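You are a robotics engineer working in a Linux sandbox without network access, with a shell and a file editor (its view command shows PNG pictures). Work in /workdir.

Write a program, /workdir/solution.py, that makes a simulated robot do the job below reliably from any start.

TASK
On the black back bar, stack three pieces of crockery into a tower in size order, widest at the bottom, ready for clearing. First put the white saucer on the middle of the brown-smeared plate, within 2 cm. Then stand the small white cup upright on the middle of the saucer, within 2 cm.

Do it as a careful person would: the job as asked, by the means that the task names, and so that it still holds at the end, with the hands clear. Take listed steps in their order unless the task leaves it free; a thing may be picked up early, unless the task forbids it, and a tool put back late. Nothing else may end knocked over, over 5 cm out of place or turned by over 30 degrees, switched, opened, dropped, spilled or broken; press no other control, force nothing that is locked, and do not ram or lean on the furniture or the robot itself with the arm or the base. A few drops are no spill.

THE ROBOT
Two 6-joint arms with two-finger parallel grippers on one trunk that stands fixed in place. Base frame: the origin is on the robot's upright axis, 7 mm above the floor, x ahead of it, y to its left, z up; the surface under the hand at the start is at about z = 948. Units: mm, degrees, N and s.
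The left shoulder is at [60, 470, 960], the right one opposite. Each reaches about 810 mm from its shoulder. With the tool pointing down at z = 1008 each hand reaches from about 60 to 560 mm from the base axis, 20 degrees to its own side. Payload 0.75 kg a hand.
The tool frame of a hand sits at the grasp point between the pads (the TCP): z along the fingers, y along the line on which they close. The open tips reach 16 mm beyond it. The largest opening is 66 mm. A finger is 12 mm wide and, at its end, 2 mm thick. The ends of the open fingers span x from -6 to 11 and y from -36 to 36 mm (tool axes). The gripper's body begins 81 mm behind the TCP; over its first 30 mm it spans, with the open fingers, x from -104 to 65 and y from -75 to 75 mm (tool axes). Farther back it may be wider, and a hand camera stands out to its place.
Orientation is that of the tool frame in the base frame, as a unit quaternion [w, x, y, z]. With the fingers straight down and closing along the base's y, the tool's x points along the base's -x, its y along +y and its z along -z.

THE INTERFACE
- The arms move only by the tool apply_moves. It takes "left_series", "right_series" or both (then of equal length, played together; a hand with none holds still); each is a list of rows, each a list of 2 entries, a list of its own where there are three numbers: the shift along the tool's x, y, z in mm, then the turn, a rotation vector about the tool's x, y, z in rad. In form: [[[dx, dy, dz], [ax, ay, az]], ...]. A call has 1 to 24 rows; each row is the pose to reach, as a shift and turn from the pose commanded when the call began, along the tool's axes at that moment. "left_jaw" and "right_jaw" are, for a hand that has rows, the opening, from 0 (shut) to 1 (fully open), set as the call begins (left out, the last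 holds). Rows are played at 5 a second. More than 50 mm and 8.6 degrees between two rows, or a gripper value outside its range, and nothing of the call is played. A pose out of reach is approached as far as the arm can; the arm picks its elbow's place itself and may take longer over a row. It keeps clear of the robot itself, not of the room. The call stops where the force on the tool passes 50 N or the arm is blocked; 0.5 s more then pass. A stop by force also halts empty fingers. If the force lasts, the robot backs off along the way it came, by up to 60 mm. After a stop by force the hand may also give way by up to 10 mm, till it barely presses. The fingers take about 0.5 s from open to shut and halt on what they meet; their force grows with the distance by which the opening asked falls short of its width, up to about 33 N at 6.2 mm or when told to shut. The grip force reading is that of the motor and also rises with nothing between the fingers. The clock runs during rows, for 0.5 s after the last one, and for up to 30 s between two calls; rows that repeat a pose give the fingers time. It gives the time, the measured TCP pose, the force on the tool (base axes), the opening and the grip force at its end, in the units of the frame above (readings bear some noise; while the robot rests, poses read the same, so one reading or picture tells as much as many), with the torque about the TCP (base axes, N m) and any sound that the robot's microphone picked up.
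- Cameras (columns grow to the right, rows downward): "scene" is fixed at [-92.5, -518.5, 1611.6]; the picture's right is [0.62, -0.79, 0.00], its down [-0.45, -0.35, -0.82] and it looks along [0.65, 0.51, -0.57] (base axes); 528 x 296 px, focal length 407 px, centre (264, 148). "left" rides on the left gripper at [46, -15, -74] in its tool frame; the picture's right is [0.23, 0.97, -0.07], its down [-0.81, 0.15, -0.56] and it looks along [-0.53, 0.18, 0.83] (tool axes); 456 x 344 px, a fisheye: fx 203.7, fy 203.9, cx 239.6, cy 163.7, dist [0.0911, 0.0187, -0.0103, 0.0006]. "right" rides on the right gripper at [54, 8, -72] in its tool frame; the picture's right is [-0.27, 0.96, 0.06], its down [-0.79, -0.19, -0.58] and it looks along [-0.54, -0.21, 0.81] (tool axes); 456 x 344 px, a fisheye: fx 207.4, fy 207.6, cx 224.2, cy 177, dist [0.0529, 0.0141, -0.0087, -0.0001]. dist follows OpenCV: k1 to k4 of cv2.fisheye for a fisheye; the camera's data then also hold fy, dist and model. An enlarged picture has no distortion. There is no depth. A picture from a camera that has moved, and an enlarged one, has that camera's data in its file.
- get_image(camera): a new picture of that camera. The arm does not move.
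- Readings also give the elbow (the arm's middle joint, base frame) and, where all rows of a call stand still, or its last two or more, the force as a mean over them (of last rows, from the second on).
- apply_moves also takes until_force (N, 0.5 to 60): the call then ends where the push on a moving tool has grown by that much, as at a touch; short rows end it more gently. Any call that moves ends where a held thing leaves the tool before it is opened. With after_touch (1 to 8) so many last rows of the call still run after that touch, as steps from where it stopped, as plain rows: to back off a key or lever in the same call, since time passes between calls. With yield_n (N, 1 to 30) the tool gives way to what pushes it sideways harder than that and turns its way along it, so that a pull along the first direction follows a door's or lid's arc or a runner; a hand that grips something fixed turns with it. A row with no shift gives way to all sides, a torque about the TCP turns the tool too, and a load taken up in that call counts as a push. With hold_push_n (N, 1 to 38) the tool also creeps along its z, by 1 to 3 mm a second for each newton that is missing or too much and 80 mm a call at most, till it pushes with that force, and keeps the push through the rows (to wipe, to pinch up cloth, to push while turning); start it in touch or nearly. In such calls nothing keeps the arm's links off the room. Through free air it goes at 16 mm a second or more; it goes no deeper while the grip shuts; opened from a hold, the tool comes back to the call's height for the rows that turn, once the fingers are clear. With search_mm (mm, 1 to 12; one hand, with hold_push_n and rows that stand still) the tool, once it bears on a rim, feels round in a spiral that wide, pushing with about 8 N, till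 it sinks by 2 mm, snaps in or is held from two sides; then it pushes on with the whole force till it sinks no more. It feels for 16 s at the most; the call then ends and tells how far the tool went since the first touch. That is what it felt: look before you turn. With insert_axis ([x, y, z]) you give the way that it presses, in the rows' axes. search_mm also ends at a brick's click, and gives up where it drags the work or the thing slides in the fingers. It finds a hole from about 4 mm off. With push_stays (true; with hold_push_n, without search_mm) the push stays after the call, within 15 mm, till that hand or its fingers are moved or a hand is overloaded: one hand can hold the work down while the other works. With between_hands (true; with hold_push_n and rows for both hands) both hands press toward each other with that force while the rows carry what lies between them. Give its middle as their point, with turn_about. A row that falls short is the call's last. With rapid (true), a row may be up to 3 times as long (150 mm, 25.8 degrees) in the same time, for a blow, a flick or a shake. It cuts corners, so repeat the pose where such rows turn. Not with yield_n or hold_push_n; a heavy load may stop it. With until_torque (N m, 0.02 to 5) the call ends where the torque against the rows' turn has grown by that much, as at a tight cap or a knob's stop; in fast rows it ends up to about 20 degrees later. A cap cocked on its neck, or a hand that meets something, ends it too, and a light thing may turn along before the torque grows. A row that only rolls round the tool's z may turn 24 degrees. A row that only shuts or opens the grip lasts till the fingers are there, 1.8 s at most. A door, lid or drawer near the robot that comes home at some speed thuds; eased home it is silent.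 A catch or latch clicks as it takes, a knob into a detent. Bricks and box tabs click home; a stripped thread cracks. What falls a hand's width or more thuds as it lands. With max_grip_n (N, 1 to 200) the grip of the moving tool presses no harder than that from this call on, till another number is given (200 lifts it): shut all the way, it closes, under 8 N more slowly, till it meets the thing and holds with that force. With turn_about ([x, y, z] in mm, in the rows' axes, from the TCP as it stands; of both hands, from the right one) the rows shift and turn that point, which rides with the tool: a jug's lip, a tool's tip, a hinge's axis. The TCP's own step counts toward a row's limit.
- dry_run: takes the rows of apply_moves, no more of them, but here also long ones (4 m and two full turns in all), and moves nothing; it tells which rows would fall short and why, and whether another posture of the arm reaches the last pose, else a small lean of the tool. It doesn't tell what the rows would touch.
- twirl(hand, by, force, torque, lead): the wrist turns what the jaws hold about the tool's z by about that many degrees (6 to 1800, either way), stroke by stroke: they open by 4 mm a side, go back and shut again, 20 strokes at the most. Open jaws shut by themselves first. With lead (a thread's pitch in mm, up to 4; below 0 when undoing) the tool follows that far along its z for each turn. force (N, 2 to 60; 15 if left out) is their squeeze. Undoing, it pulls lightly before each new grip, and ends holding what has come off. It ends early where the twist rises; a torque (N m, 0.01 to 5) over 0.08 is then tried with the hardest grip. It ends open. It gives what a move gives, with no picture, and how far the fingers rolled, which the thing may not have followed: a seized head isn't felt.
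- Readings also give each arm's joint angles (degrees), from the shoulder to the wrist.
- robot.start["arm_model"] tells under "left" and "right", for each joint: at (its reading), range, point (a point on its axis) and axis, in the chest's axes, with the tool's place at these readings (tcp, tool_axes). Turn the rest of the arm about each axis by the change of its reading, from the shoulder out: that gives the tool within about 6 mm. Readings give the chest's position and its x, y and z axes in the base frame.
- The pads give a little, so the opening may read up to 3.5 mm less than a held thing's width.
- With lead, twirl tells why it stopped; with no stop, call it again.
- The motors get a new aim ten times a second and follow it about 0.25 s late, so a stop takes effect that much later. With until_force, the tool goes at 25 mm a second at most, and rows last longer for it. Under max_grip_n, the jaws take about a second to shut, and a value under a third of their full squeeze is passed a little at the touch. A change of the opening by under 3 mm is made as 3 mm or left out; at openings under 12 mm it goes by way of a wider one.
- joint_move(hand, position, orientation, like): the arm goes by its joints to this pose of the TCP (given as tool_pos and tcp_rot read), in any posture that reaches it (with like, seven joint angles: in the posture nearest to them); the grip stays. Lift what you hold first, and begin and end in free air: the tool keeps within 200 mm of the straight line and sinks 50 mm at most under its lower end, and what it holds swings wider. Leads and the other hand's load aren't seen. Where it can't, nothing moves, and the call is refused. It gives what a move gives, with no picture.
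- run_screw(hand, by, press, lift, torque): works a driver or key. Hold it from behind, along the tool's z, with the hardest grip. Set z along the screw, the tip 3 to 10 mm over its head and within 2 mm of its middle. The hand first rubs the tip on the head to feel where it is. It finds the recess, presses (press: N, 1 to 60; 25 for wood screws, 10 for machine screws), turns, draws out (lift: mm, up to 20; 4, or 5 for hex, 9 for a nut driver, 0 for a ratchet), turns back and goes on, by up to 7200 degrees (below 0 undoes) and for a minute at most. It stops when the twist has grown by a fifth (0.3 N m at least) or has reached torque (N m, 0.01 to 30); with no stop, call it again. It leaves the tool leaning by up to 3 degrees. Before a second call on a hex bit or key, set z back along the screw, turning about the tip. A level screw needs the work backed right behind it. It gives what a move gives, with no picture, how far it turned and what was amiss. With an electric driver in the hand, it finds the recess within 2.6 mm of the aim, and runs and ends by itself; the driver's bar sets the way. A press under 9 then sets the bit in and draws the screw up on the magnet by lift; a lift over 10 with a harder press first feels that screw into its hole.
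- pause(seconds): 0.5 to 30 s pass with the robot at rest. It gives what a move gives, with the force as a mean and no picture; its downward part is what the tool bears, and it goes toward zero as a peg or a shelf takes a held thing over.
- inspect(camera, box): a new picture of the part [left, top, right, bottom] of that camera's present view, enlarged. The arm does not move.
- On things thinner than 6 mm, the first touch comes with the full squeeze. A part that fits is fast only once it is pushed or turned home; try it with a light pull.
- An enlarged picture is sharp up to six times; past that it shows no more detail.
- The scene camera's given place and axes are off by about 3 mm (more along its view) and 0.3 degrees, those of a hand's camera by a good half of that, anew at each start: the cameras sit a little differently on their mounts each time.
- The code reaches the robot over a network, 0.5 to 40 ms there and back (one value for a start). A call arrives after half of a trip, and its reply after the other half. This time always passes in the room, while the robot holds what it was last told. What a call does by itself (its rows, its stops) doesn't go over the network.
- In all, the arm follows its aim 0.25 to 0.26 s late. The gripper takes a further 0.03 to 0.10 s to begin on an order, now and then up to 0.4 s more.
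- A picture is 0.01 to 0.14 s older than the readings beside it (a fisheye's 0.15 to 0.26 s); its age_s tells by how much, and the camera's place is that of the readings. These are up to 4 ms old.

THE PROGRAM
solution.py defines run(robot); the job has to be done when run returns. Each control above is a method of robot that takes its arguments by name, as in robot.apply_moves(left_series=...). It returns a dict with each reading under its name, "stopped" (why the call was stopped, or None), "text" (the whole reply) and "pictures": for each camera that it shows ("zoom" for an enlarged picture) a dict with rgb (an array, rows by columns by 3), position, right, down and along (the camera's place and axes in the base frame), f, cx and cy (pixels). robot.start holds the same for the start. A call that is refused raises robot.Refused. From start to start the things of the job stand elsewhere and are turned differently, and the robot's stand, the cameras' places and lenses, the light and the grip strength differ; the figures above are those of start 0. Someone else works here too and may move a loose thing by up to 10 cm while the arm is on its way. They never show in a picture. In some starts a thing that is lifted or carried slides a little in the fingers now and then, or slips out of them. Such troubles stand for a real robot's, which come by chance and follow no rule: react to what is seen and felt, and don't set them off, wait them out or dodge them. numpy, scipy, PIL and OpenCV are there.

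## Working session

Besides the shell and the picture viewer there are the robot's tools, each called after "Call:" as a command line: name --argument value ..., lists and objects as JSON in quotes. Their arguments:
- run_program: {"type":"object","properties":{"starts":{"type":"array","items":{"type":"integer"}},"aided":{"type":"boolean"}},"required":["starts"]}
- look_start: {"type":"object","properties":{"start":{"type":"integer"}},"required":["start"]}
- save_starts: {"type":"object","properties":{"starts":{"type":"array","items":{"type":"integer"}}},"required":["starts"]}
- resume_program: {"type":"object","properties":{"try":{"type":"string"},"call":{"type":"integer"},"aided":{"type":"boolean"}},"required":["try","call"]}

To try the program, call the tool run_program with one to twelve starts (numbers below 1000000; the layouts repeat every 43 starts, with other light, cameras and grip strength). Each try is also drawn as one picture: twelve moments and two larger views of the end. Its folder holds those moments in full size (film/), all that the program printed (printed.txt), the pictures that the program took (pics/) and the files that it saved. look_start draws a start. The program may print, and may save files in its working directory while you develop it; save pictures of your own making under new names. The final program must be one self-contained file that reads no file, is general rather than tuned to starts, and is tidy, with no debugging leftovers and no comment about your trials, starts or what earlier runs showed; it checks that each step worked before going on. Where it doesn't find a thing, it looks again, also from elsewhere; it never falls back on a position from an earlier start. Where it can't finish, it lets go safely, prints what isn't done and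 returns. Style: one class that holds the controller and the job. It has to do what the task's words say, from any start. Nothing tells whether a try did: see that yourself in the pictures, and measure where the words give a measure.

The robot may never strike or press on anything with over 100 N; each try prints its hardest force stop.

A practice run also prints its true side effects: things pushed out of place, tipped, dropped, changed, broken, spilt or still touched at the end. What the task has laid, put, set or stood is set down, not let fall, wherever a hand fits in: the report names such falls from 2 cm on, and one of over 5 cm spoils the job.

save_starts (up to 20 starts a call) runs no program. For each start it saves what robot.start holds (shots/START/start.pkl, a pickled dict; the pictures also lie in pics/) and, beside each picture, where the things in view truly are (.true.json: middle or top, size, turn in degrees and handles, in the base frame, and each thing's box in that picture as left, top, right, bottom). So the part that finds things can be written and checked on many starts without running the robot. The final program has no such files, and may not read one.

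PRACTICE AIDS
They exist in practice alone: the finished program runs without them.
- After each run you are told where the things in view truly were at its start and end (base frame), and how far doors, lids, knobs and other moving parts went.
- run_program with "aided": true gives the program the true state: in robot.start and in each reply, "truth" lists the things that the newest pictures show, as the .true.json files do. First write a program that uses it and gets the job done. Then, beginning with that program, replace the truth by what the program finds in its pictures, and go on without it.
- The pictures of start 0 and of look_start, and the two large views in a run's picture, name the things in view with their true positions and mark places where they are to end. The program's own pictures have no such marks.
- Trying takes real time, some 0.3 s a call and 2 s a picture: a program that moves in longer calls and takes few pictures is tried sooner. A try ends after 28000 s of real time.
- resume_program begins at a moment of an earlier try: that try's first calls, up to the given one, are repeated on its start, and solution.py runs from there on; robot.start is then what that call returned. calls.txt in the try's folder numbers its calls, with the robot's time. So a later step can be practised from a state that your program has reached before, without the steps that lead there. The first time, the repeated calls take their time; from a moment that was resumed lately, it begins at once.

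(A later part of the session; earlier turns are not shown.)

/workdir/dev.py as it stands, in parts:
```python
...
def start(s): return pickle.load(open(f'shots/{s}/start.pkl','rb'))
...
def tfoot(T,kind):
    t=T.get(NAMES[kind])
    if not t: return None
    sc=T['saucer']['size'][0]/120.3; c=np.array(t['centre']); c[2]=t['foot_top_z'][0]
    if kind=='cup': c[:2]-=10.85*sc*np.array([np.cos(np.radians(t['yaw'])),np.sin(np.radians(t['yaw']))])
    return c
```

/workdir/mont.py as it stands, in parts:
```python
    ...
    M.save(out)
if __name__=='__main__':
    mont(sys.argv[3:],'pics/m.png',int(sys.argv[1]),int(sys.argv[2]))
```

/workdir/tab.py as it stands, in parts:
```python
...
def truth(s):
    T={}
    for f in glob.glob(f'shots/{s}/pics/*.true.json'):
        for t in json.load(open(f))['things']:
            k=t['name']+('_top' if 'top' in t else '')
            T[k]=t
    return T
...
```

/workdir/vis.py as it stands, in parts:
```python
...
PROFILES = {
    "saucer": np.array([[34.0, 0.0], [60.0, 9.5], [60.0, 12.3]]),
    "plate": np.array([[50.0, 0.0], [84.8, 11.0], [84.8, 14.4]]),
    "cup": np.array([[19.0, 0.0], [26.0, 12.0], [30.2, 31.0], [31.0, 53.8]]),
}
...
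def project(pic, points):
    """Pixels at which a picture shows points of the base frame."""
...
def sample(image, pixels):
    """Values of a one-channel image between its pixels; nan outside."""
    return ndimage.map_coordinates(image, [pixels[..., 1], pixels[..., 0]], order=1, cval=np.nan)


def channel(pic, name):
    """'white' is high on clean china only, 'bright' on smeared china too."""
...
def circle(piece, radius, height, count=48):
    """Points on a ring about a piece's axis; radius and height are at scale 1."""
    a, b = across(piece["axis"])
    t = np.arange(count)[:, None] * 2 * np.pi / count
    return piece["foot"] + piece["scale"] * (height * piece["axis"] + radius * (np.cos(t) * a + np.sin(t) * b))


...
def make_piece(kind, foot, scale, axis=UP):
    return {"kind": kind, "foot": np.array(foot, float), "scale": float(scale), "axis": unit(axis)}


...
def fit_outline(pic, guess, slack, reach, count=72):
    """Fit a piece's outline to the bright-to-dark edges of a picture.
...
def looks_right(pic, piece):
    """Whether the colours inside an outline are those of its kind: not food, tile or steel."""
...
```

```bash
cd /workdir && cat runs/009_start2/log.txt; echo; cat runs/009_start3/log.txt | head -60
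```

```text
0    TRUE saucer [559.0, 239.0, 869.0] 0 153.0
0    TRUE espresso cup [626.0, -205.0, 888.0] 0 4.0
0    TRUE used plate [550.0, -22.0, 870.0] 0 -154.0
3  mv l [  60.  260. 1130.    0.    0.    0.] e [ 0.5 -0.4 -2.7] q [  0. 104.  -0.] F [  2. -11.   6.] w 65.9
4  mv r [ 270. -470. 1130.    0.    0.    0.] e [ 3.1  3.  -1.7] q [ -0. 104.   1.] F [10.  2.  7.] w 65.9
9 PLAN saucer {'effort': 0.0, 'hand': 'left', 'tilt': 64.0, 'take': 0, 'put': 0} level 858.4 scale 0.923 handle 0.0 {'plate': array([542., -28., 858.]), 'saucer': array([552., 234., 858.]), 'cup': array([ 607., -215.,  858.])}
11  mv l [479. 269. 984.  51. -90.   0.] e [-0.9 -0.3 -2.2] q [-1.  8. 91.] F [-11.   4.   1.] w 22.4
12 track saucer [555.7 238.8 863.7] [-0.9 -2.9] sup 0.89
13  mv l [483. 269. 939.  51. -86.   0.] e [-0.9 -0.1 -1.4] q [ 1.  0. 85.] F [ 1. -1.  8.] w 22.4
14 track saucer [553.6 236.1 863.8] [-0.8 -3. ] sup 0.9
15  mv l [485. 267. 901.  50. -86.   0.] e [0.9 0.3 0.6] q [-1. -6. 87.] F [ 1. -2.  8.] w 22.4
16 track saucer [553.2 234.  863.8] [-0.8 -3.1] sup 0.88
17  mv l [488. 264. 894.  50. -86.   0.] e [-0.2 -1.8 -0.8] q [-1. -8. 87.] F [-10.   5.   4.] w 22.4
18  mv l [489. 263. 892.  50. -86.   0.] e [ 0.7  0.7 -0.2] q [-2. -8. 88.] F [-11.   4.   5.] w 22.4
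19  mv l [490. 263. 890.  50. -86.   0.] e [ 0.4 -0.4  0.6] q [-2. -9. 88.] F [-10.   5.   2.] w 22.4
20  mv l [491. 263. 888.  50. -86.   0.] e [-0.3 -0.4  0.1] q [-1. -8. 87.] F [-12.   5.   3.] w 22.4
21  mv l [492. 262. 886.  50. -86.   0.] e [-1.  -0.4 -0.4] q [-1. -9. 87.] F [-10.   6.   5.] w 22.4
22  mv l [493. 262. 884.  50. -86.   0.] e [-1.1 -0.7 -0.8] q [-0. -9. 86.] F [-9.  7.  5.] w 22.4
23  mv l [494. 262. 882.  50. -86.   0.] e [-0.3 -0.4  1. ] q [ -1. -10.  87.] F [-13.   3.   7.] w 22.4
24  mv l [495. 261. 880.  50. -86.   0.] e [-1.1 -0.1  3. ] q [ -2. -10.  88.] F [-17.   6.   9.] w 22.4
24 touch -2.046279525007094
25    TRUE saucer [560.0, 238.0, 869.0] 0 153.0
25  mv l [512. 253. 881.  50. -86.   0.] e [-0.5  1.3  1.9] q [ 0. -8. 86.] F [-18.   7.   5.] w 22.4
26    TRUE saucer [566.0, 234.0, 873.0] 7 151.0
26  jaws 0 6.6
27    TRUE saucer [559.0, 236.0, 880.0] 20 150.0
27  mv l [510. 254. 905.  57. -86.   0.] e [-1.6 -0.9 -3.2] q [ -1. -16.  87.] F [13. -7. -8.] w 2.9
28    TRUE saucer [559.0, 237.0, 902.0] 14 151.0
28  mv l [507. 254. 923.  63. -87.   0.] e [-1.4  0.5 -3.3] q [ -0. -23.  87.] F [14. -5. -9.] w 2.9
29 hold [-0.4 -3.2 56.9] [ 0.09 -0.97 -0.23]
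30    TRUE saucer [545.0, -24.0, 899.0] 16 131.0
30  mv l [503.  11. 925.  62. -87.   0.] e [-0.9  1.3 -6.8] q [-1. -5. 88.] F [-13.  11.   2.] w 2.9
31 hold [-0.3 -2.7 55.8] [ 0.08 -0.97 -0.22]
32 track plate [544.6 -22.6 864.5] [-1.5 -2. ] sup 0.49
33    TRUE saucer [551.0, -21.0, 900.0] 15 131.0
33  mv l [508.  12. 922.  63. -87.   0.] e [-0.   1.8 -3.9] q [-1. -6. 88.] F [-12.  10.   4.] w 2.9
34 track plate [544.6 -22.9 864.5] [-1.8 -1.3] sup 0.43
35    TRUE saucer [551.0, -23.0, 894.0] 14 131.0
35  mv l [508.  13. 913.  63. -88.   0.] e [ 0.3  0.4 -2. ] q [-2. -9. 90.] F [ 1. -4.  5.] w 2.9
36    TRUE saucer [550.0, -24.0, 893.0] 16 131.0
36  mv l [508.  12. 914.  61. -87.   0.] e [-0.9 -1.  -2.4] q [-3. -5. 91.] F [ -1.   0. -12.] w 2.9
37    TRUE saucer [550.0, -24.0, 894.0] 16 131.0
37  mv l [509.  12. 912.  61. -87.   0.] e [-0.6 -1.2  0.1] q [-2. -5. 90.] F [ 12. -14.  -8.] w 2.9
38    TRUE saucer [550.0, -24.0, 891.0] 16 131.0
38  mv l [509.  12. 910.  61. -87.   0.] e [-0.4 -0.9 -0.2] q [-2. -6. 89.] F [ 2. -3.  5.] w 2.9
39    TRUE saucer [550.0, -24.0, 889.0] 16 131.0
39  mv l [509.  13. 908.  61. -87.   0.] e [-0.8 -0.8 -0.3] q [-2. -6. 89.] F [ 2. -3.  4.] w 2.9
40    TRUE saucer [550.0, -24.0, 886.0] 16 131.0
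40  mv l [509.  13. 906.  61. -87.   0.] e [-1.2 -1.1 -2. ] q [-1. -6. 89.] F [1. 0. 4.] w 2.9
40 touch 6.0007945951526835
41    TRUE saucer [550.0, -23.0, 883.0] 14 133.0
41  jaws 12 12.0
42    TRUE saucer [548.0, -20.0, 880.0] 7 132.0
42  mv l [505.  16. 894.  56. -87.   0.] e [-0.5 -1.1  1.1] q [-1. -1. 89.] F [-11.  12.   2.] w 12.0
43    TRUE saucer [531.0, -4.0, 880.0] 8 132.0
43  mv l [489.  32. 896.  56. -87.   0.] e [-0.3 -1.1  0.3] q [ 3. -3. 84.] F [ 14. -14.  -6.] w 12.0
44    TRUE saucer [519.0, 8.0, 897.0] 34 130.0
44  mv l [484.  36. 934.  51. -87.   0.] e [0.8 2.  0.4] q [-0. 10. 88.] F [ -0.   1. -11.] w 12.0
45 track plate [545.6 -22.  862.5] [-1.7 -2.7] sup 0.58
46    TRUE saucer [555.0, -31.0, 876.0] 0 125.0
46    TRUE used plate [551.0, -23.0, 870.0] 0 -154.0
46  mv l [483.  33. 994.  50. -86.   0.] e [-1.8 -1.3  0.9] q [-1. 21. 87.] F [ 1. -1. -9.] w 12.0
47 track plate [548.1 -20.1 864.1] [-1.5 -2.9] sup 0.82
49  mv l [ 165.  288. 1130.    0.    0.    0.] e [ 2.1 -0.   1.7] q [  0. 104.  -0.] F [ 2. -2. -7.] w 65.9
52 PLAN cup {'effort': 2.0, 'hand': 'right', 'tilt': 50.0, 'take': 0, 'put': 0} level 862.3 scale 0.917 handle 0.0 {'plate': array([541., -25., 862.]), 'saucer': array([548., -20., 869.]), 'cup': array([ 605., -210.,  862.])}
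53  mv r [ 522. -250. 1010.   38.    0.    0.] e [-2.  -0.5 -3.7] q [-0. 36.  0.] F [-13.  -8.  -2.] w 65.9
54 track cup [ 617.3 -205.2  867.1] [-0.8 -1.1] sup 0.99
55  mv r [ 557. -234.  961.   46.    1.    0.] e [ 1.5 -5.3 -4.4] q [-1. 17.  1.] F [3. 4. 7.] w 65.9
56 track cup [ 615.3 -202.9  866.2] [-1.4 -1.6] sup 1.0
57  mv r [ 565. -228.  915.   49.    1.    0.] e [-0.7 -1.5 -2.3] q [-0.  6.  1.] F [4. 2. 7.] w 65.9
58 track cup [ 613.7 -203.   866.2] [-1.7 -2.2] sup 0.61
59  mv r [ 577. -221.  897.   52.    2.    0.] e [ 0.   1.3 -2.2] q [-3. -1.  5.] F [-13.  -6.   4.] w 65.9
60  mv r [ 610. -205.  893.   52.    2.    0.] e [-1.4  0.8 -1.1] q [1. 3. 1.] F [-16.  -8.   2.] w 65.9
61    TRUE espresso cup [626.0, -205.0, 888.0] 0 5.0
61  jaws 0 48.6
62    TRUE espresso cup [624.0, -212.0, 919.0] 14 3.0
62  mv r [ 609. -207.  928.   52.    2.    0.] e [ 0.5 -3.1  0.1] q [ 2.  8. -0.] F [ -1.  -1. -10.] w 49.6
63    TRUE espresso cup [500.0, -77.0, 920.0] 14 21.0
63  mv r [485. -78. 928.  53.   1.   0.] e [ 0.8 -0.6  0.2] q [0. 4. 0.] F [10.  9. -8.] w 49.6
64 track plate [548.1 -18.7 865.3] [ 0.7 -1.3] sup 0.76
65    TRUE espresso cup [561.0, -21.0, 910.0] 17 20.0
65  mv r [546. -22. 923.  50.   2.   0.] e [ 0.4  0.1 -3.8] q [-0. 18.  2.] F [-17. -16.  -0.] w 49.6
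67    TRUE espresso cup [560.0, -22.0, 904.0] 16 20.0
67  mv r [546. -22. 915.  50.   2.   0.] e [-0.  -0.6 -1.4] q [-0. 16.  2.] F [4. 4. 6.] w 49.6
68    TRUE espresso cup [560.0, -22.0, 903.0] 17 20.0
68  mv r [546. -22. 913.  50.   2.   0.] e [-0.2 -0.3 -1.2] q [-0. 17.  2.] F [-16. -16.  -1.] w 49.6
69    TRUE espresso cup [560.0, -21.0, 903.0] 17 20.0
69  mv r [546. -22. 911.  50.   2.   0.] e [-0.1 -0.1  0.8] q [-1. 17.  2.] F [-14. -15.   2.] w 49.6
70    TRUE espresso cup [561.0, -21.0, 903.0] 16 20.0
70  mv r [546. -22. 909.  50.   2.   0.] e [0.7 0.5 2.8] q [-2. 16.  3.] F [-4. -4.  4.] w 49.6
70 touch 20.844337285588608
71    TRUE espresso cup [557.0, -26.0, 901.0] 0 15.0
71  jaws 66.0 65.9
72  mv r [512. -54. 930.  51.   2.   0.] e [ 0.3 -1.   1.8] q [ 0. 12.  2.] F [16. 14. -3.] w 65.9
73  mv r [491. -73. 975.  49.   2.   0.] e [-0.3  0.   1.3] q [-0. 19.  2.] F [13. 10. -4.] w 65.9
76  mv r [ 472.  -90. 1007.   41.    2.    0.] e [-1.2 -0.4 -0.3] q [ 0. 35.  2.] F [ -1.  -0. -10.] w 65.9
79  mv r [ 270. -470. 1130.    0.    0.    0.] e [-0.7  0.7  0. ] q [  0. 104.   0.] F [ 1.  1. -9.] w 65.9

0    TRUE saucer [492.0, 354.0, 851.0] 0 147.0
0    TRUE espresso cup [406.0, -174.0, 869.0] 0 -12.0
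0    TRUE used plate [408.0, 95.0, 852.0] 0 -100.0
3  mv l [ 270.  470. 1130.    0.    0.    0.] e [ 0.9  0.2 -2.1] q [  0. 104.   0.] F [10. -1.  4.] w 65.9
5  mv r [  60. -260. 1130.    0.    0.    0.] e [ 0.4  0.7 -2.3] q [ -0. 104.   0.] F [ 1. 12.  7.] w 65.9
10 PLAN saucer {'effort': 0.0, 'hand': 'left', 'tilt': 64.0, 'take': 0, 'put': 0} level 840.0 scale 0.903 handle -9.999996983107726 {'plate': array([404.,  91., 840.]), 'saucer': array([488., 349., 840.]), 'cup': array([ 393., -176.,  840.])}
11  mv l [410. 371. 965.  51. -90.   0.] e [-0.7 -1.5  0.1] q [ 0.  4. 90.] F [0. 2. 8.] w 22.4
12 track saucer [490.  355.3 846.6] [0.2 2.3] sup 0.89
13  mv l [414. 378. 921.  51. -93.   0.] e [-0.8 -1.  -0.2] q [-1. -9. 94.] F [ 1. -1.  9.] w 22.4
14 track saucer [491.7 367.5 847.3] [-0.   1.6] sup 0.85
15  mv l [419. 385. 883.  51. -92.   0.] e [ 0.2 -0.5  0. ] q [ -0. -19.  92.] F [ 2. -1.  9.] w 22.4
16 track saucer [491.9 367.6 847.3] [-0.1  1.1] sup 0.88
17  mv l [423. 384. 876.  51. -91.   0.] e [ 0.2 -0.   0.3] q [ -0. -20.  92.] F [-9.  2.  6.] w 22.4
18  mv l [424. 384. 874.  51. -91.   0.] e [-0.   0.2  0.1] q [ -0. -21.  92.] F [-11.   1.   7.] w 22.4
19  mv l [425. 384. 872.  51. -91.   0.] e [ 0.7  0.4 -0.2] q [ -0. -21.  92.] F [-11.   1.   7.] w 22.4
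20  mv l [426. 384. 870.  51. -91.   0.] e [ 0.1  0.5 -0.4] q [ -0. -22.  92.] F [-7.  2.  7.] w 22.4
21  mv l [427. 383. 868.  51. -91.   0.] e [ 0.2  0.6 -0.3] q [  0. -22.  92.] F [-9.  2.  7.] w 22.4
22  mv l [428. 383. 866.  51. -91.   0.] e [-0.3  0.9  1.5] q [  0. -23.  92.] F [-15.   3.  14.] w 22.4
23  mv l [429. 383. 864.  51. -91.   0.] e [0.5 0.  3.3] q [ -0. -24.  92.] F [-18.   4.  19.] w 22.4
23 touch 0.2696077931002492
24 TEXT  stopped in row 5 (left hand): the force on the tool passed its limit at 64 N (the readings are from after the stop); the commanded pose is now the measured one
24  mv l [449. 378. 866.  51. -91.   0.] e [-18.4   4.1   1.5] q [ -0. -22.  91.] F [-13.   6.  12.] w 22.4
24 PRINT setback: the left hand was stopped
25  mv l [430. 382. 974.  51. -91.   0.] e [-0.1  0.7  3.8] q [-0.  5. 92.] F [  4.   0. -11.] w 22.4
26  mv l [ 270.  470. 1130.    0.    0.    0.] e [-1.9  1.2  1.7] q [  0. 104.  -0.] F [ -7.  -1. -11.] w 65.9
27  mv r [ 270. -470. 1130.    0.    0.    0.] e [-0.3  2.4  4.3] q [ -1. 105.   1.] F [6. 1. 1.] w 65.9
32  mv l [ 242.  365. 1130.    0.    0.    0.] e [-0.9  2.3  0.7] q [ -0. 104.   0.] F [ -7.   4. -10.] w 65.9
33  mv r [ 242. -365. 1130.    0.    0.    0.] e [ 0.5  2.  -0.7] q [ -0. 104.   1.] F [ 0. -2.  6.] w 65.9
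36  mv l [ 165.  288. 1130.    0.    0.    0.] e [-1.7 -0.3 -0.8] q [ -1. 104.   1.] F [-3.  8. -9.] w 65.9
37  mv r [  60. -260. 1130.    0.    0.    0.] e [ 2.9  0.2 -4.9] q [ -0. 104.   0.] F [  2.  -8. -10.] w 65.9
39 PLAN saucer {'effort': 0.0, 'hand': 'left', 'tilt': 64.0, 'take': 0, 'put': 0} level 843.8 scale 0.9 handle -9.999996894580697 {'plate': array([402.,  88., 844.]), 'saucer': array([485., 345., 844.]), 'cup': array([ 391., -178.,  843.])}
41  mv l [408. 368. 969.  51. -90.   0.] e [ 1.4 -2.2 -0.2] q [ 2.  4. 88.] F [-0.  1.  9.] w 22.4
42 track saucer [488.5 355.9 847.8] [0.3 2.3] sup 0.86
43  mv l [413. 378. 923.  51. -93.   0.] e [ 0.9 -1.5 -0.1] q [-2. -8. 95.] F [ 1. -0.  9.] w 22.4
44 track saucer [491.5 367.  847.9] [0.1 1.7] sup 0.85
45  mv l [419. 385. 884.  51. -92.   0.] e [-0.7 -1.6  0.8] q [  1. -19.  92.] F [ 0. -2.  9.] w 22.4
46 track saucer [491.9 367.4 847.2] [-0.   1.1] sup 0.88
47  mv l [423. 384. 876.  51. -91.   0.] e [ 3.5 -0.7  2. ] q [ -0. -21.  92.] F [-11.   3.   3.] w 22.4
48  mv l [424. 384. 874.  51. -91.   0.] e [-0.1  0.6  0.4] q [ -1. -21.  92.] F [ 1. -3.  8.] w 22.4
49  mv l [425. 384. 872.  51. -91.   0.] e [0.9 1.8 0.8] q [  1. -22.  91.] F [-9.  4.  6.] w 22.4
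50  mv l [426. 383. 870.  51. -91.   0.] e [1.4 1.9 0.6] q [  1. -22.  91.] F [-10.   3.   6.] w 22.4
51  mv l [427. 383. 868.  51. -91.   0.] e [1.5 2.1 0.2] q [  1. -23.  91.] F [-9.  2.  7.] w 22.4
52  mv l [428. 383. 866.  51. -91.   0.] e [1.7 2.  1.4] q [  1. -23.  91.] F [-14.   3.  12.] w 22.4
53  mv l [429. 383. 864.  51. -91.   0.] e [1.2 2.3 3.2] q [  1. -24.  91.] F [-21.   4.  19.] w 22.4
53 touch 0.1563249421241153
54 TEXT  stopped in row 4 (left hand): the force on the tool passed its limit at 61 N (the readings are from after the stop); the commanded pose is now the measured one
54  mv l [449. 378. 866.  51. -91.   0.] e [-16.9   6.2   2.2] q [  0. -22.  91.] F [ 4. -2.  2.] w 22.4
54 PRINT setback: the left hand was stopped
55  mv l [432. 384. 974.  51. -91.   0.] e [0.8 4.2 2. ] q [ 3.  5. 88.] F [  3.   0. -12.] w 22.4
56  mv l [ 270.  470. 1130.    0.    0.    0.] e [-3.5  1.5 -0.2] q [  0. 104.  -0.] F [ -8.  -2. -10.] w 65.9
57  mv r [ 270. -470. 1130.    0.    0.    0.] e [ 0.2 -2.2  0. ] q [ -0. 104.   0.] F [9. 2. 4.] w 65.9
61  mv l [ 242.  365. 1130.    0.    0.    0.] e [0.  2.  1.1] q [  0. 105.   0.] F [ -6.   5. -10.] w 65.9
62  mv r [ 242. -365. 1130.    0.    0.    0.] e [ 1.8 -2.4 -0.3] q [ -0. 104.  -0.] F [7. 3. 4.] w 65.9
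64  mv l [ 165.  288. 1130.    0.    0.    0.] e [ 0.6 -1.4 -0.1] q [ -1. 104.   1.] F [-2.  6. -5.] w 65.9
65  mv r [  60. -260. 1130.    0.    0.    0.] e [ 2.1 -3.7  0.3] q [ -0. 104.   0.] F [ 1. -7. -8.] w 65.9
67 PLAN saucer {'effort': 0.0, 'hand': 'left', 'tilt': 64.0, 'take': 0, 'put': 0} level 843.8 scale 0.9 handle -9.999996738015938 {'plate': array([402.,  88., 844.]), 'saucer': array([485., 345., 844.]), 'cup': array([ 391., -178.,  843.])}
69  mv l [408. 368. 969.  51. -90.   0.] e [-1.8 -0.7 -3.3] q [ 2.  5. 88.] F [0. 1. 9.] w 22.1
70 track saucer [489.1 357.  847.6] [0.2 2.2] sup 0.88
71  mv l [413. 379. 922.  51. -93.   0.] e [-1.1 -1.2 -1.8] q [-2. -8. 95.] F [1. 0. 8.] w 22.1
72 track saucer [491.5 366.8 847.6] [0.1 1.7] sup 0.86
```

View /workdir/runs/009_start2/film.png

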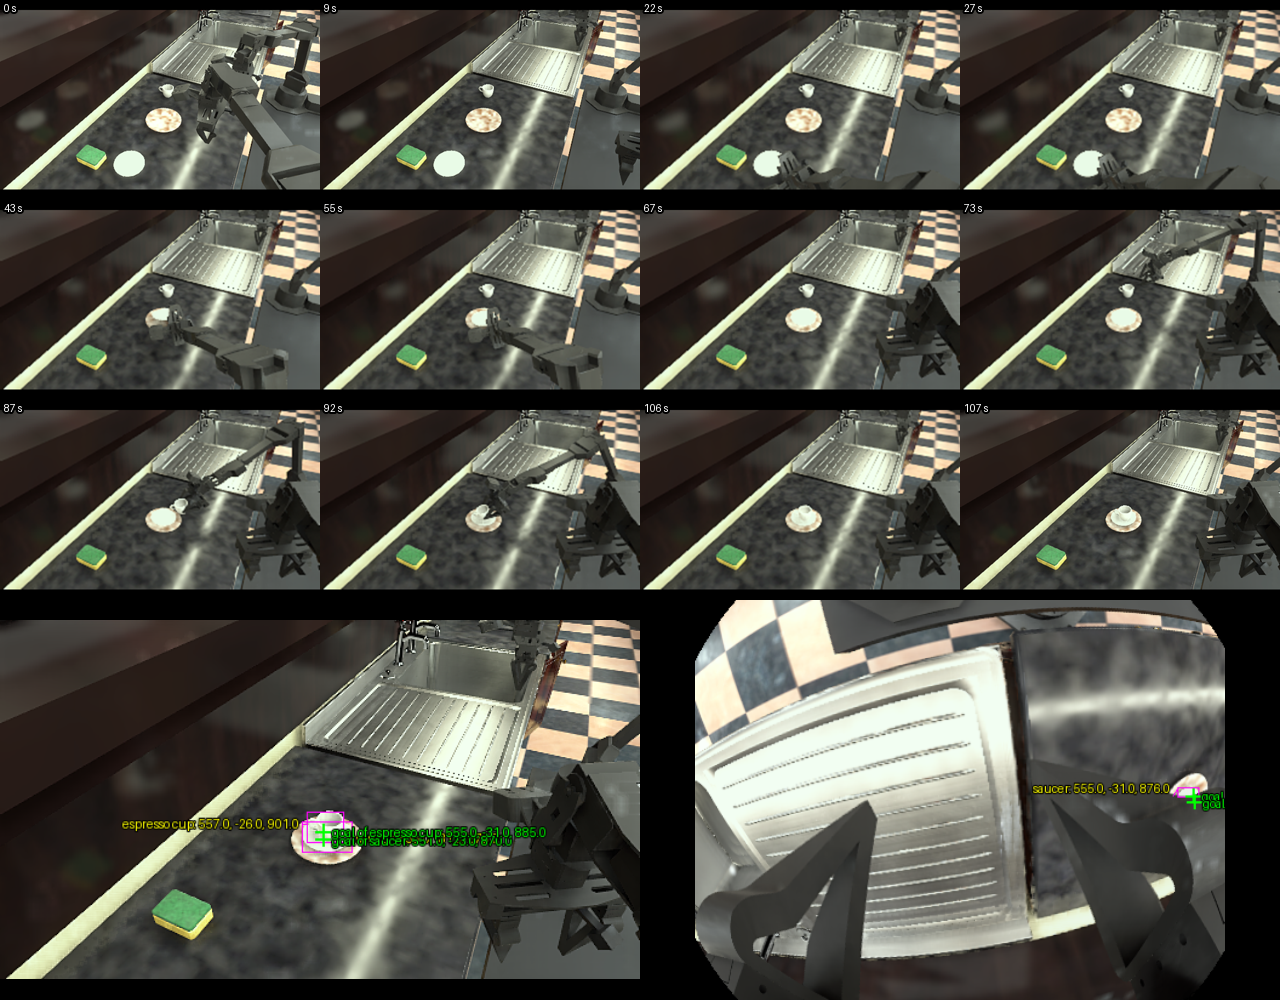

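View /workdir/runs/009_start3/film.png

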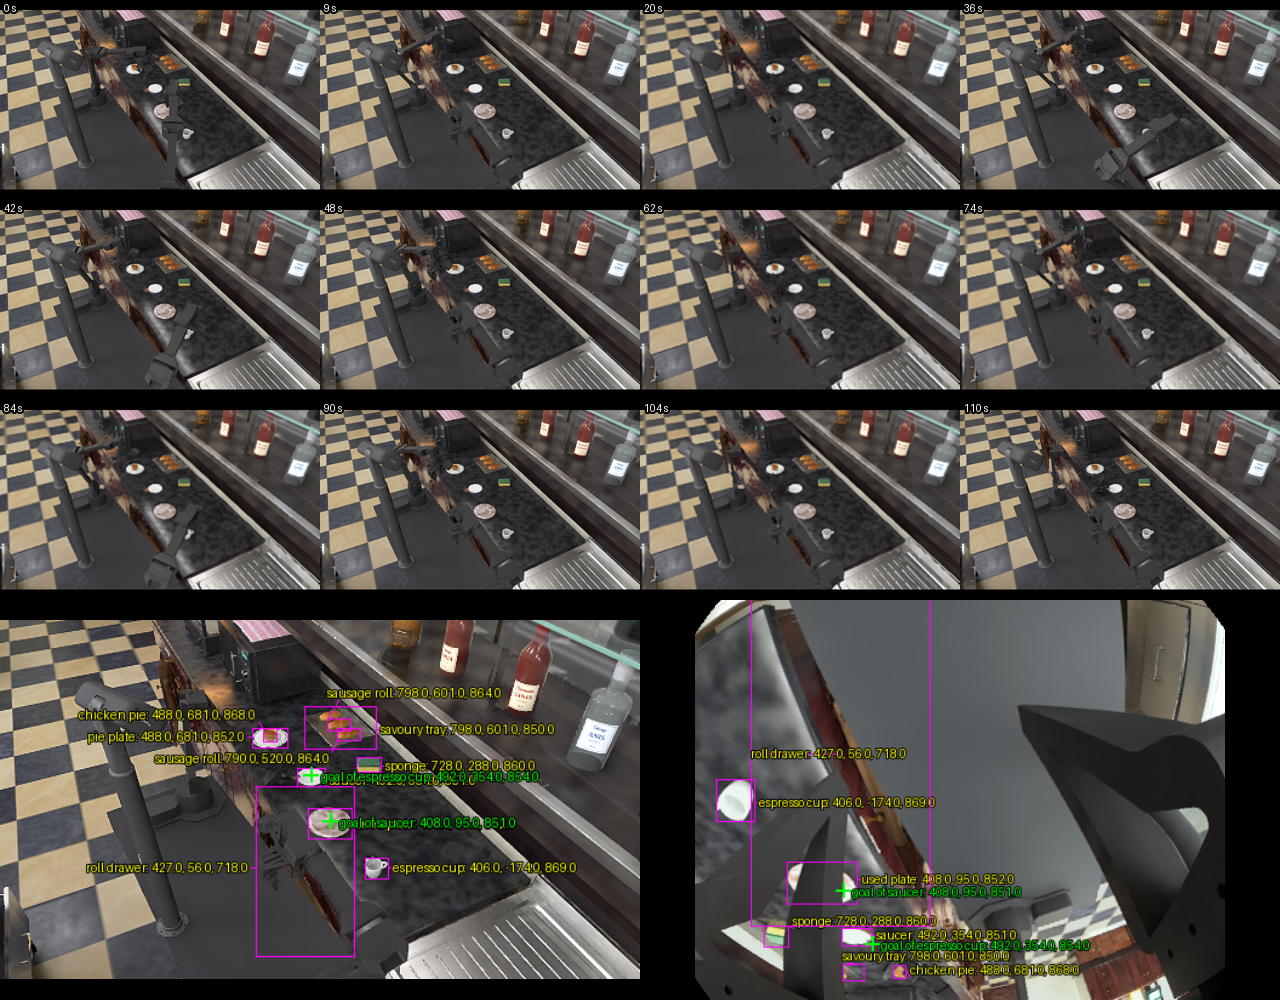

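```bash
cd /workdir && cat dev.py mont.py tab.py | head -120; cat runs/009_start0/log.txt | head; cat > pk.py <<'E'
import pickle,sys,numpy as np,cv2
from PIL import Image
def load(run): return pickle.load(open(f'/workdir/runs/{run}/pics.pkl','rb'))
def sheet(ims,cols=4,w=400,out='/workdir/pics/m.png',labels=None):
    tiles=[]
    h=int(w*0.76)
    for i,im in enumerate(ims):
        im=np.ascontiguousarray(np.asarray(im,np.uint8)); s=min(w/im.shape[1],h/im.shape[0])
        im=cv2.resize(im,(int(im.shape[1]*s),int(im.shape[0]*s)),interpolation=cv2.INTER_AREA if s<1 else cv2.INTER_CUBIC)
        t=np.zeros((h,w,3),np.uint8); t[:im.shape[0],:im.shape[1]]=im
        if labels: cv2.putText(t,str(labels[i]),(2,12),0,0.45,(255,255,0),1)
        tiles.append(t)
    while len(tiles)%cols: tiles.append(np.zeros((h,w,3),np.uint8))
    Image.fromarray(np.vstack([np.hstack(tiles[i:i+cols]) for i in range(0,len(tiles),cols)])).save(out)
if __name__=='__main__':
    P=load(sys.argv[1]); a,b=(int(sys.argv[2]),int(sys.argv[3])) if len(sys.argv)>2 else (0,9999)
    P=[p for p in P if a<=p['n']<=b][:24]
    sheet([p['pic']['rgb'] for p in P],labels=[f"{p['n']} {p['cam']} {'/'.join(p['stack'][-3:])}" for p in P])
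E
python3 pk.py 009_start0 0 16
```

```text
import json,glob,pickle,numpy as np,cv2,time
from PIL import Image
from tab import truth
from mont import mont
np.set_printoptions(suppress=True,linewidth=200,precision=2)
def load(f):
    c=json.load(open(f[:-4]+'.json'))
    c={k:(np.array(v) if isinstance(v,list) else v) for k,v in c.items()}
    c['rgb']=np.array(Image.open(f).convert('RGB')); return c
def start(s): return pickle.load(open(f'shots/{s}/start.pkl','rb'))
NAMES={'saucer':'saucer','plate':'used plate','cup':'espresso cup'}
def draw(pic,fits,z=2):
    im=cv2.resize(pic['rgb'],None,fx=z,fy=z,interpolation=cv2.INTER_CUBIC)
    for f in fits:
        for p,h in zip(f['outline'],f['hits']):
            if np.abs(p).max()<3000: cv2.circle(im,tuple(int(v) for v in (p+.5)*z),2,(0,200,0) if h else (255,0,0),-1)
    return im
def tfoot(T,kind):
    t=T.get(NAMES[kind])
    if not t: return None
    sc=T['saucer']['size'][0]/120.3; c=np.array(t['centre']); c[2]=t['foot_top_z'][0]
    if kind=='cup': c[:2]-=10.85*sc*np.array([np.cos(np.radians(t['yaw'])),np.sin(np.radians(t['yaw']))])
    return c
import sys,numpy as np
from PIL import Image, ImageDraw
def mont(files,out,cols=3,w=528,label=True):
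    ims=[]
    for f in files:
        im=Image.open(f).convert('RGB') if isinstance(f,str) else Image.fromarray(f)
        im=im.resize((w,int(im.height*w/im.width)),Image.LANCZOS)
        if label and isinstance(f,str): ImageDraw.Draw(im).text((3,3),'/'.join(f.split('/')[1::2]),fill=(255,255,0))
        ims.append(im)
    rows=[ims[i:i+cols] for i in range(0,len(ims),cols)]
    H=[max(i.height for i in r) for r in rows]
    M=Image.new('RGB',(w*cols,sum(H)));y=0
    for r,h in zip(rows,H):
        for j,i in enumerate(r): M.paste(i,(j*w,y))
        y+=h
    M.save(out)
if __name__=='__main__':
    mont(sys.argv[3:],'pics/m.png',int(sys.argv[1]),int(sys.argv[2]))
import json,pickle,glob,numpy as np
def truth(s):
    T={}
    for f in glob.glob(f'shots/{s}/pics/*.true.json'):
        for t in json.load(open(f))['things']:
            k=t['name']+('_top' if 'top' in t else '')
            T[k]=t
    return T
if __name__=='__main__':
  for s in range(40):
    T=truth(s); d=pickle.load(open(f'shots/{s}/start.pkl','rb'))
    o=f'{s:2d} '
    for k in ['saucer','used plate','espresso cup']:
        t=T.get(k)
        o+=f"| {k[:3]} "+(' '.join(f'{v:4.0f}' for v in t['centre'][:2])+' s'+' '.join(f'{v:3.0f}' for v in t['size'])+f" y{t['yaw']:4.0f} z{t['foot_top_z'][0]:.0f} " if t else 'none')
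    print(o,[k for k in T if k not in ['saucer','used plate','espresso cup','used plate_top','roll drawer']], np.round(d['left_tool_pos']),np.round(d['right_tool_pos']))
0    TRUE saucer [447.0, 145.0, 955.0] 0 -34.0
0    TRUE espresso cup [696.0, -368.0, 976.0] 0 10.0
0    TRUE used plate [470.0, -234.0, 956.0] 0 145.0
3  mv l [ 270.  470. 1130.    0.    0.    0.] e [-2.5  0.2 -1.1] q [  0. 105.   0.] F [11. -1.  8.] w 65.9
4  mv r [ 270. -470. 1130.    0.    0.    0.] e [ 3.6  1.4 -1.9] q [  0. 104.   1.] F [11.  1. 11.] w 65.9
9  mv l [ 242.  365. 1130.    0.    0.    0.] e [ 1.1 -1.   0.9] q [  0. 104.  -0.] F [-7.  4. -8.] w 65.9
10  mv r [ 242. -365. 1130.    0.    0.    0.] e [-2.2 -2.1 -0.8] q [  0. 104.  -0.] F [8. 4. 9.] w 65.9
13  mv l [ 165.  288. 1130.    0.    0.    0.] e [-0.8  0.2 -1.8] q [  0. 104.   0.] F [ 1. -1. -4.] w 65.9
14  mv r [  60. -260. 1130.    0.    0.    0.] e [-0.4 -1.2  0.1] q [  0. 105.  -0.] F [  1.  -7. -11.] w 65.9
17  mv l [  60.  260. 1130.    0.    0.    0.] e [2.2 2.  0.2] q [ -0. 105.  -0.] F [ 1.  6. -5.] w 65.9
```

View /workdir/pics/m.png

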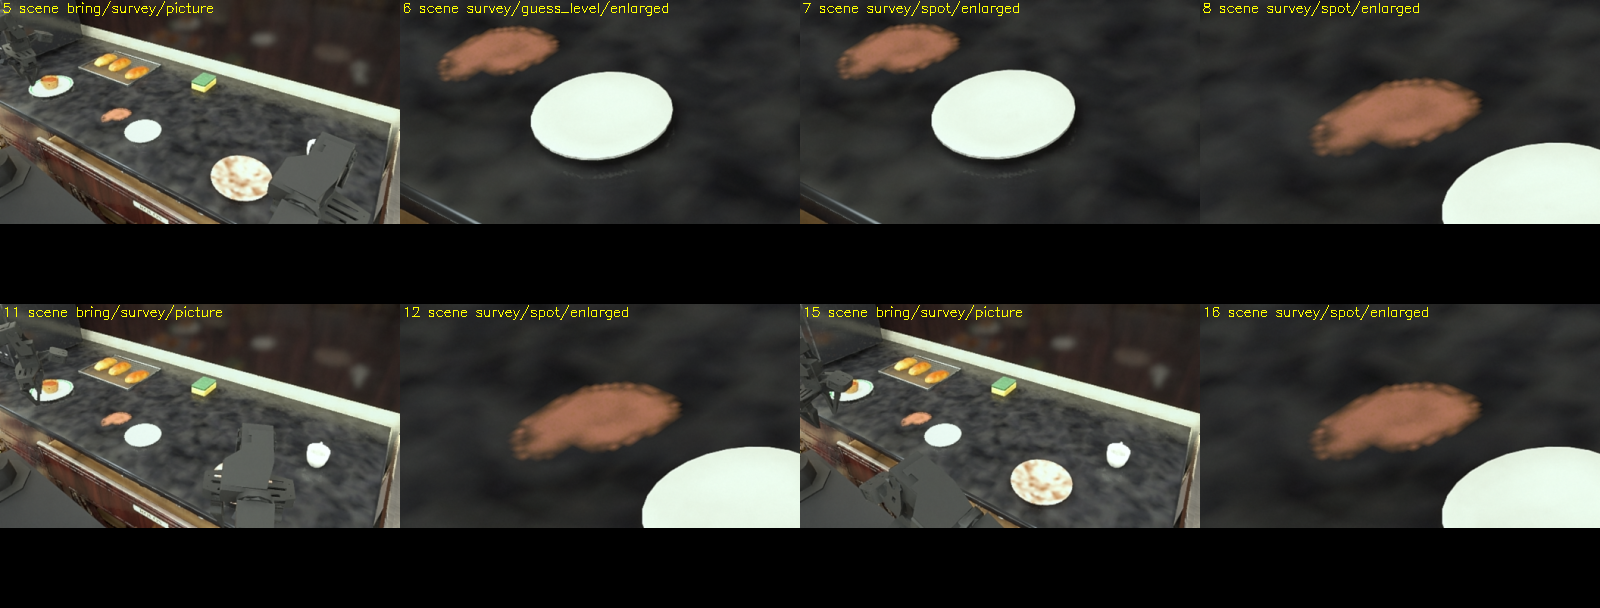

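```bash
cd /workdir && cat > t5.py <<'E'
from dev import *
from vis import *
import pk
def stats(pic,piece):
    radius, top = PROFILES[piece["kind"]][-1]
    at = project(pic, [circle(piece, radius * part, top - 5 * (1 - part), 36) for part in np.linspace(0.05, 0.88, 18)])
    rgb = 1 + np.nan_to_num(np.stack([sample(channel(pic, name), at) for name in ("red", "green", "blue")], -1))
    lit = rgb[..., 0] >= 0.5 * np.percentile(rgb[..., 0], 90)
    white = rgb[rgb.min(-1) >= np.percentile(rgb.min(-1), 88)].mean(0)
    red, green, blue = np.moveaxis(rgb / white, -1, 0)
    warmth = (red - blue) / red
    return dict(white=white.round(),lit=lit.mean(),w50=np.percentile(warmth[lit],50),w80=np.percentile(warmth[lit],80),w95=np.percentile(warmth[lit],95),food=((warmth > 0.5) & lit & (red > 0.7))[:9].mean(),green=np.percentile((green - red) * lit, 60, axis=1)[12:].max(),
      outer=np.percentile(warmth[12:],80))
out={k:[] for k in ['saucer','plate','cup','pie']}
for s in range(40):
    T=truth(s); d=start(s)
    if 'saucer' not in T: continue
    k=T['saucer']['size'][0]/120.3
    for cam,pic in d['pictures'].items():
        pic={a:(np.array(v) if isinstance(v,list) else v) for a,v in pic.items()}
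        for kind in out:
            if kind=='pie':
                if 'pie plate' not in T: continue
                f=np.array(T['pie plate']['centre']); f[2]=T['pie plate']['foot_top_z'][0]
            else: f=tfoot(T,kind)
            if f is None: continue
            g=make_piece('plate' if kind=='pie' else kind,f,k)
            if (f-pic['position'])@pic['along']<50: continue
            u=project(pic,f)
            if not(0<u[0]<pic['rgb'].shape[1] and 0<u[1]<pic['rgb'].shape[0]): continue
            r=fit_outline(pic,g,(12,1,.5,.015) if cam=='scene' else (15,12,4,1e-4),20)
            if r['support']>0.5: out[kind].append((s,cam,round(r['support'],2),looks_right(pic,r),stats(pic,r)))
for kind,L in out.items():
    print(kind,len(L))
    for key in ['lit','w50','w80','w95','food','green','outer']:
        v=np.array([x[4][key] for x in L]); o=np.argsort(v)
        print('  ',key,np.percentile(v,[0,5,50,95,100]).round(3),[L[i][:2] for i in o[:2]],[L[i][:2] for i in o[-2:]])
    print('  wrong:',[x for x in L if x[3]==(kind=='pie')])
E
python3 t5.py
```

```text
saucer 72
   lit [0.64 0.88 1.   1.   1.  ] [(6, 'scene'), (37, 'right')] [(38, 'scene'), (39, 'scene')]
   w50 [-0.01 -0.   -0.    0.    0.01] [(23, 'left'), (31, 'right')] [(13, 'scene'), (10, 'left')]
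   w80 [-0.   -0.    0.    0.01  0.01] [(31, 'right'), (15, 'scene')] [(13, 'scene'), (10, 'left')]
   w95 [-0.    0.    0.    0.01  0.06] [(3, 'scene'), (15, 'scene')] [(6, 'scene'), (10, 'left')]
   food [0. 0. 0. 0. 0.] [(0, 'scene'), (0, 'right')] [(38, 'scene'), (39, 'scene')]
   green [-0.   -0.    0.    0.01  0.01] [(23, 'scene'), (13, 'scene')] [(18, 'scene'), (23, 'left')]
   outer [-0.   -0.    0.    0.04  0.1 ] [(31, 'right'), (23, 'left')] [(6, 'scene'), (10, 'left')]
  wrong: []
plate 79
   lit [0.2  0.5  0.99 1.   1.  ] [(19, 'left'), (9, 'left')] [(39, 'scene'), (39, 'right')]
   w50 [-0.01  0.    0.08  0.13  0.15] [(23, 'left'), (37, 'scene')] [(0, 'right'), (10, 'right')]
   w80 [0.   0.04 0.17 0.24 0.28] [(12, 'scene'), (37, 'left')] [(0, 'scene'), (0, 'right')]
   w95 [0.03 0.13 0.26 0.34 0.38] [(12, 'scene'), (37, 'scene')] [(19, 'right'), (0, 'right')]
   food [0. 0. 0. 0. 0.] [(0, 'scene'), (1, 'scene')] [(39, 'scene'), (0, 'right')]
   green [-0.07 -0.05 -0.01  0.    0.01] [(34, 'scene'), (24, 'scene')] [(37, 'left'), (23, 'left')]
   outer [0.01 0.04 0.14 0.23 0.28] [(12, 'scene'), (29, 'left')] [(0, 'right'), (34, 'right')]
  wrong: []
cup 70
   lit [0.76 0.99 1.   1.   1.  ] [(3, 'right'), (10, 'right')] [(39, 'scene'), (39, 'right')]
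   w50 [-0.04 -0.02  0.02  0.06  0.09] [(13, 'right'), (37, 'scene')] [(10, 'right'), (30, 'scene')]
   w80 [-0.01 -0.01  0.02  0.07  0.11] [(37, 'scene'), (16, 'scene')] [(31, 'scene'), (30, 'scene')]
   w95 [0.   0.   0.03 0.08 0.12] [(35, 'right'), (12, 'scene')] [(27, 'scene'), (30, 'scene')]
   food [0. 0. 0. 0. 0.] [(0, 'scene'), (0, 'right')] [(39, 'scene'), (39, 'right')]
   green [-0.01 -0.    0.    0.02  0.03] [(27, 'scene'), (31, 'scene')] [(32, 'scene'), (36, 'scene')]
   outer [-0.    0.    0.02  0.06  0.09] [(37, 'scene'), (29, 'right')] [(27, 'scene'), (30, 'scene')]
  wrong: [(30, 'scene', np.float64(0.93), np.False_, {'white': array([255., 255., 247.], dtype=float32), 'lit': np.float64(1.0), 'w50': np.float32(0.08594984), 'w80': np.float32(0.11226495), 'w95': np.float32(0.12357511), 'food': np.float64(0.0), 'green': np.float32(-0.0013418198), 'outer': np.float32(0.084542856)})]
pie 17
   lit [0.36 0.47 1.   1.   1.  ] [(16, 'left'), (39, 'left')] [(21, 'scene'), (26, 'scene')]
   w50 [0.01 0.02 0.2  0.47 0.49] [(34, 'left'), (16, 'left')] [(26, 'left'), (38, 'left')]
   w80 [0.42 0.46 0.6  0.75 0.76] [(21, 'left'), (34, 'left')] [(24, 'left'), (25, 'left')]
   w95 [0.55 0.62 0.7  0.84 0.86] [(32, 'scene'), (33, 'left')] [(25, 'left'), (24, 'left')]
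   food [0.09 0.1  0.54 0.77 0.78] [(16, 'left'), (21, 'left')] [(25, 'left'), (32, 'left')]
   green [0.02 0.03 0.12 0.27 0.27] [(24, 'scene'), (32, 'scene')] [(25, 'left'), (32, 'left')]
   outer [0.   0.   0.05 0.13 0.16] [(39, 'left'), (26, 'left')] [(32, 'scene'), (33, 'left')]
  wrong: []
```

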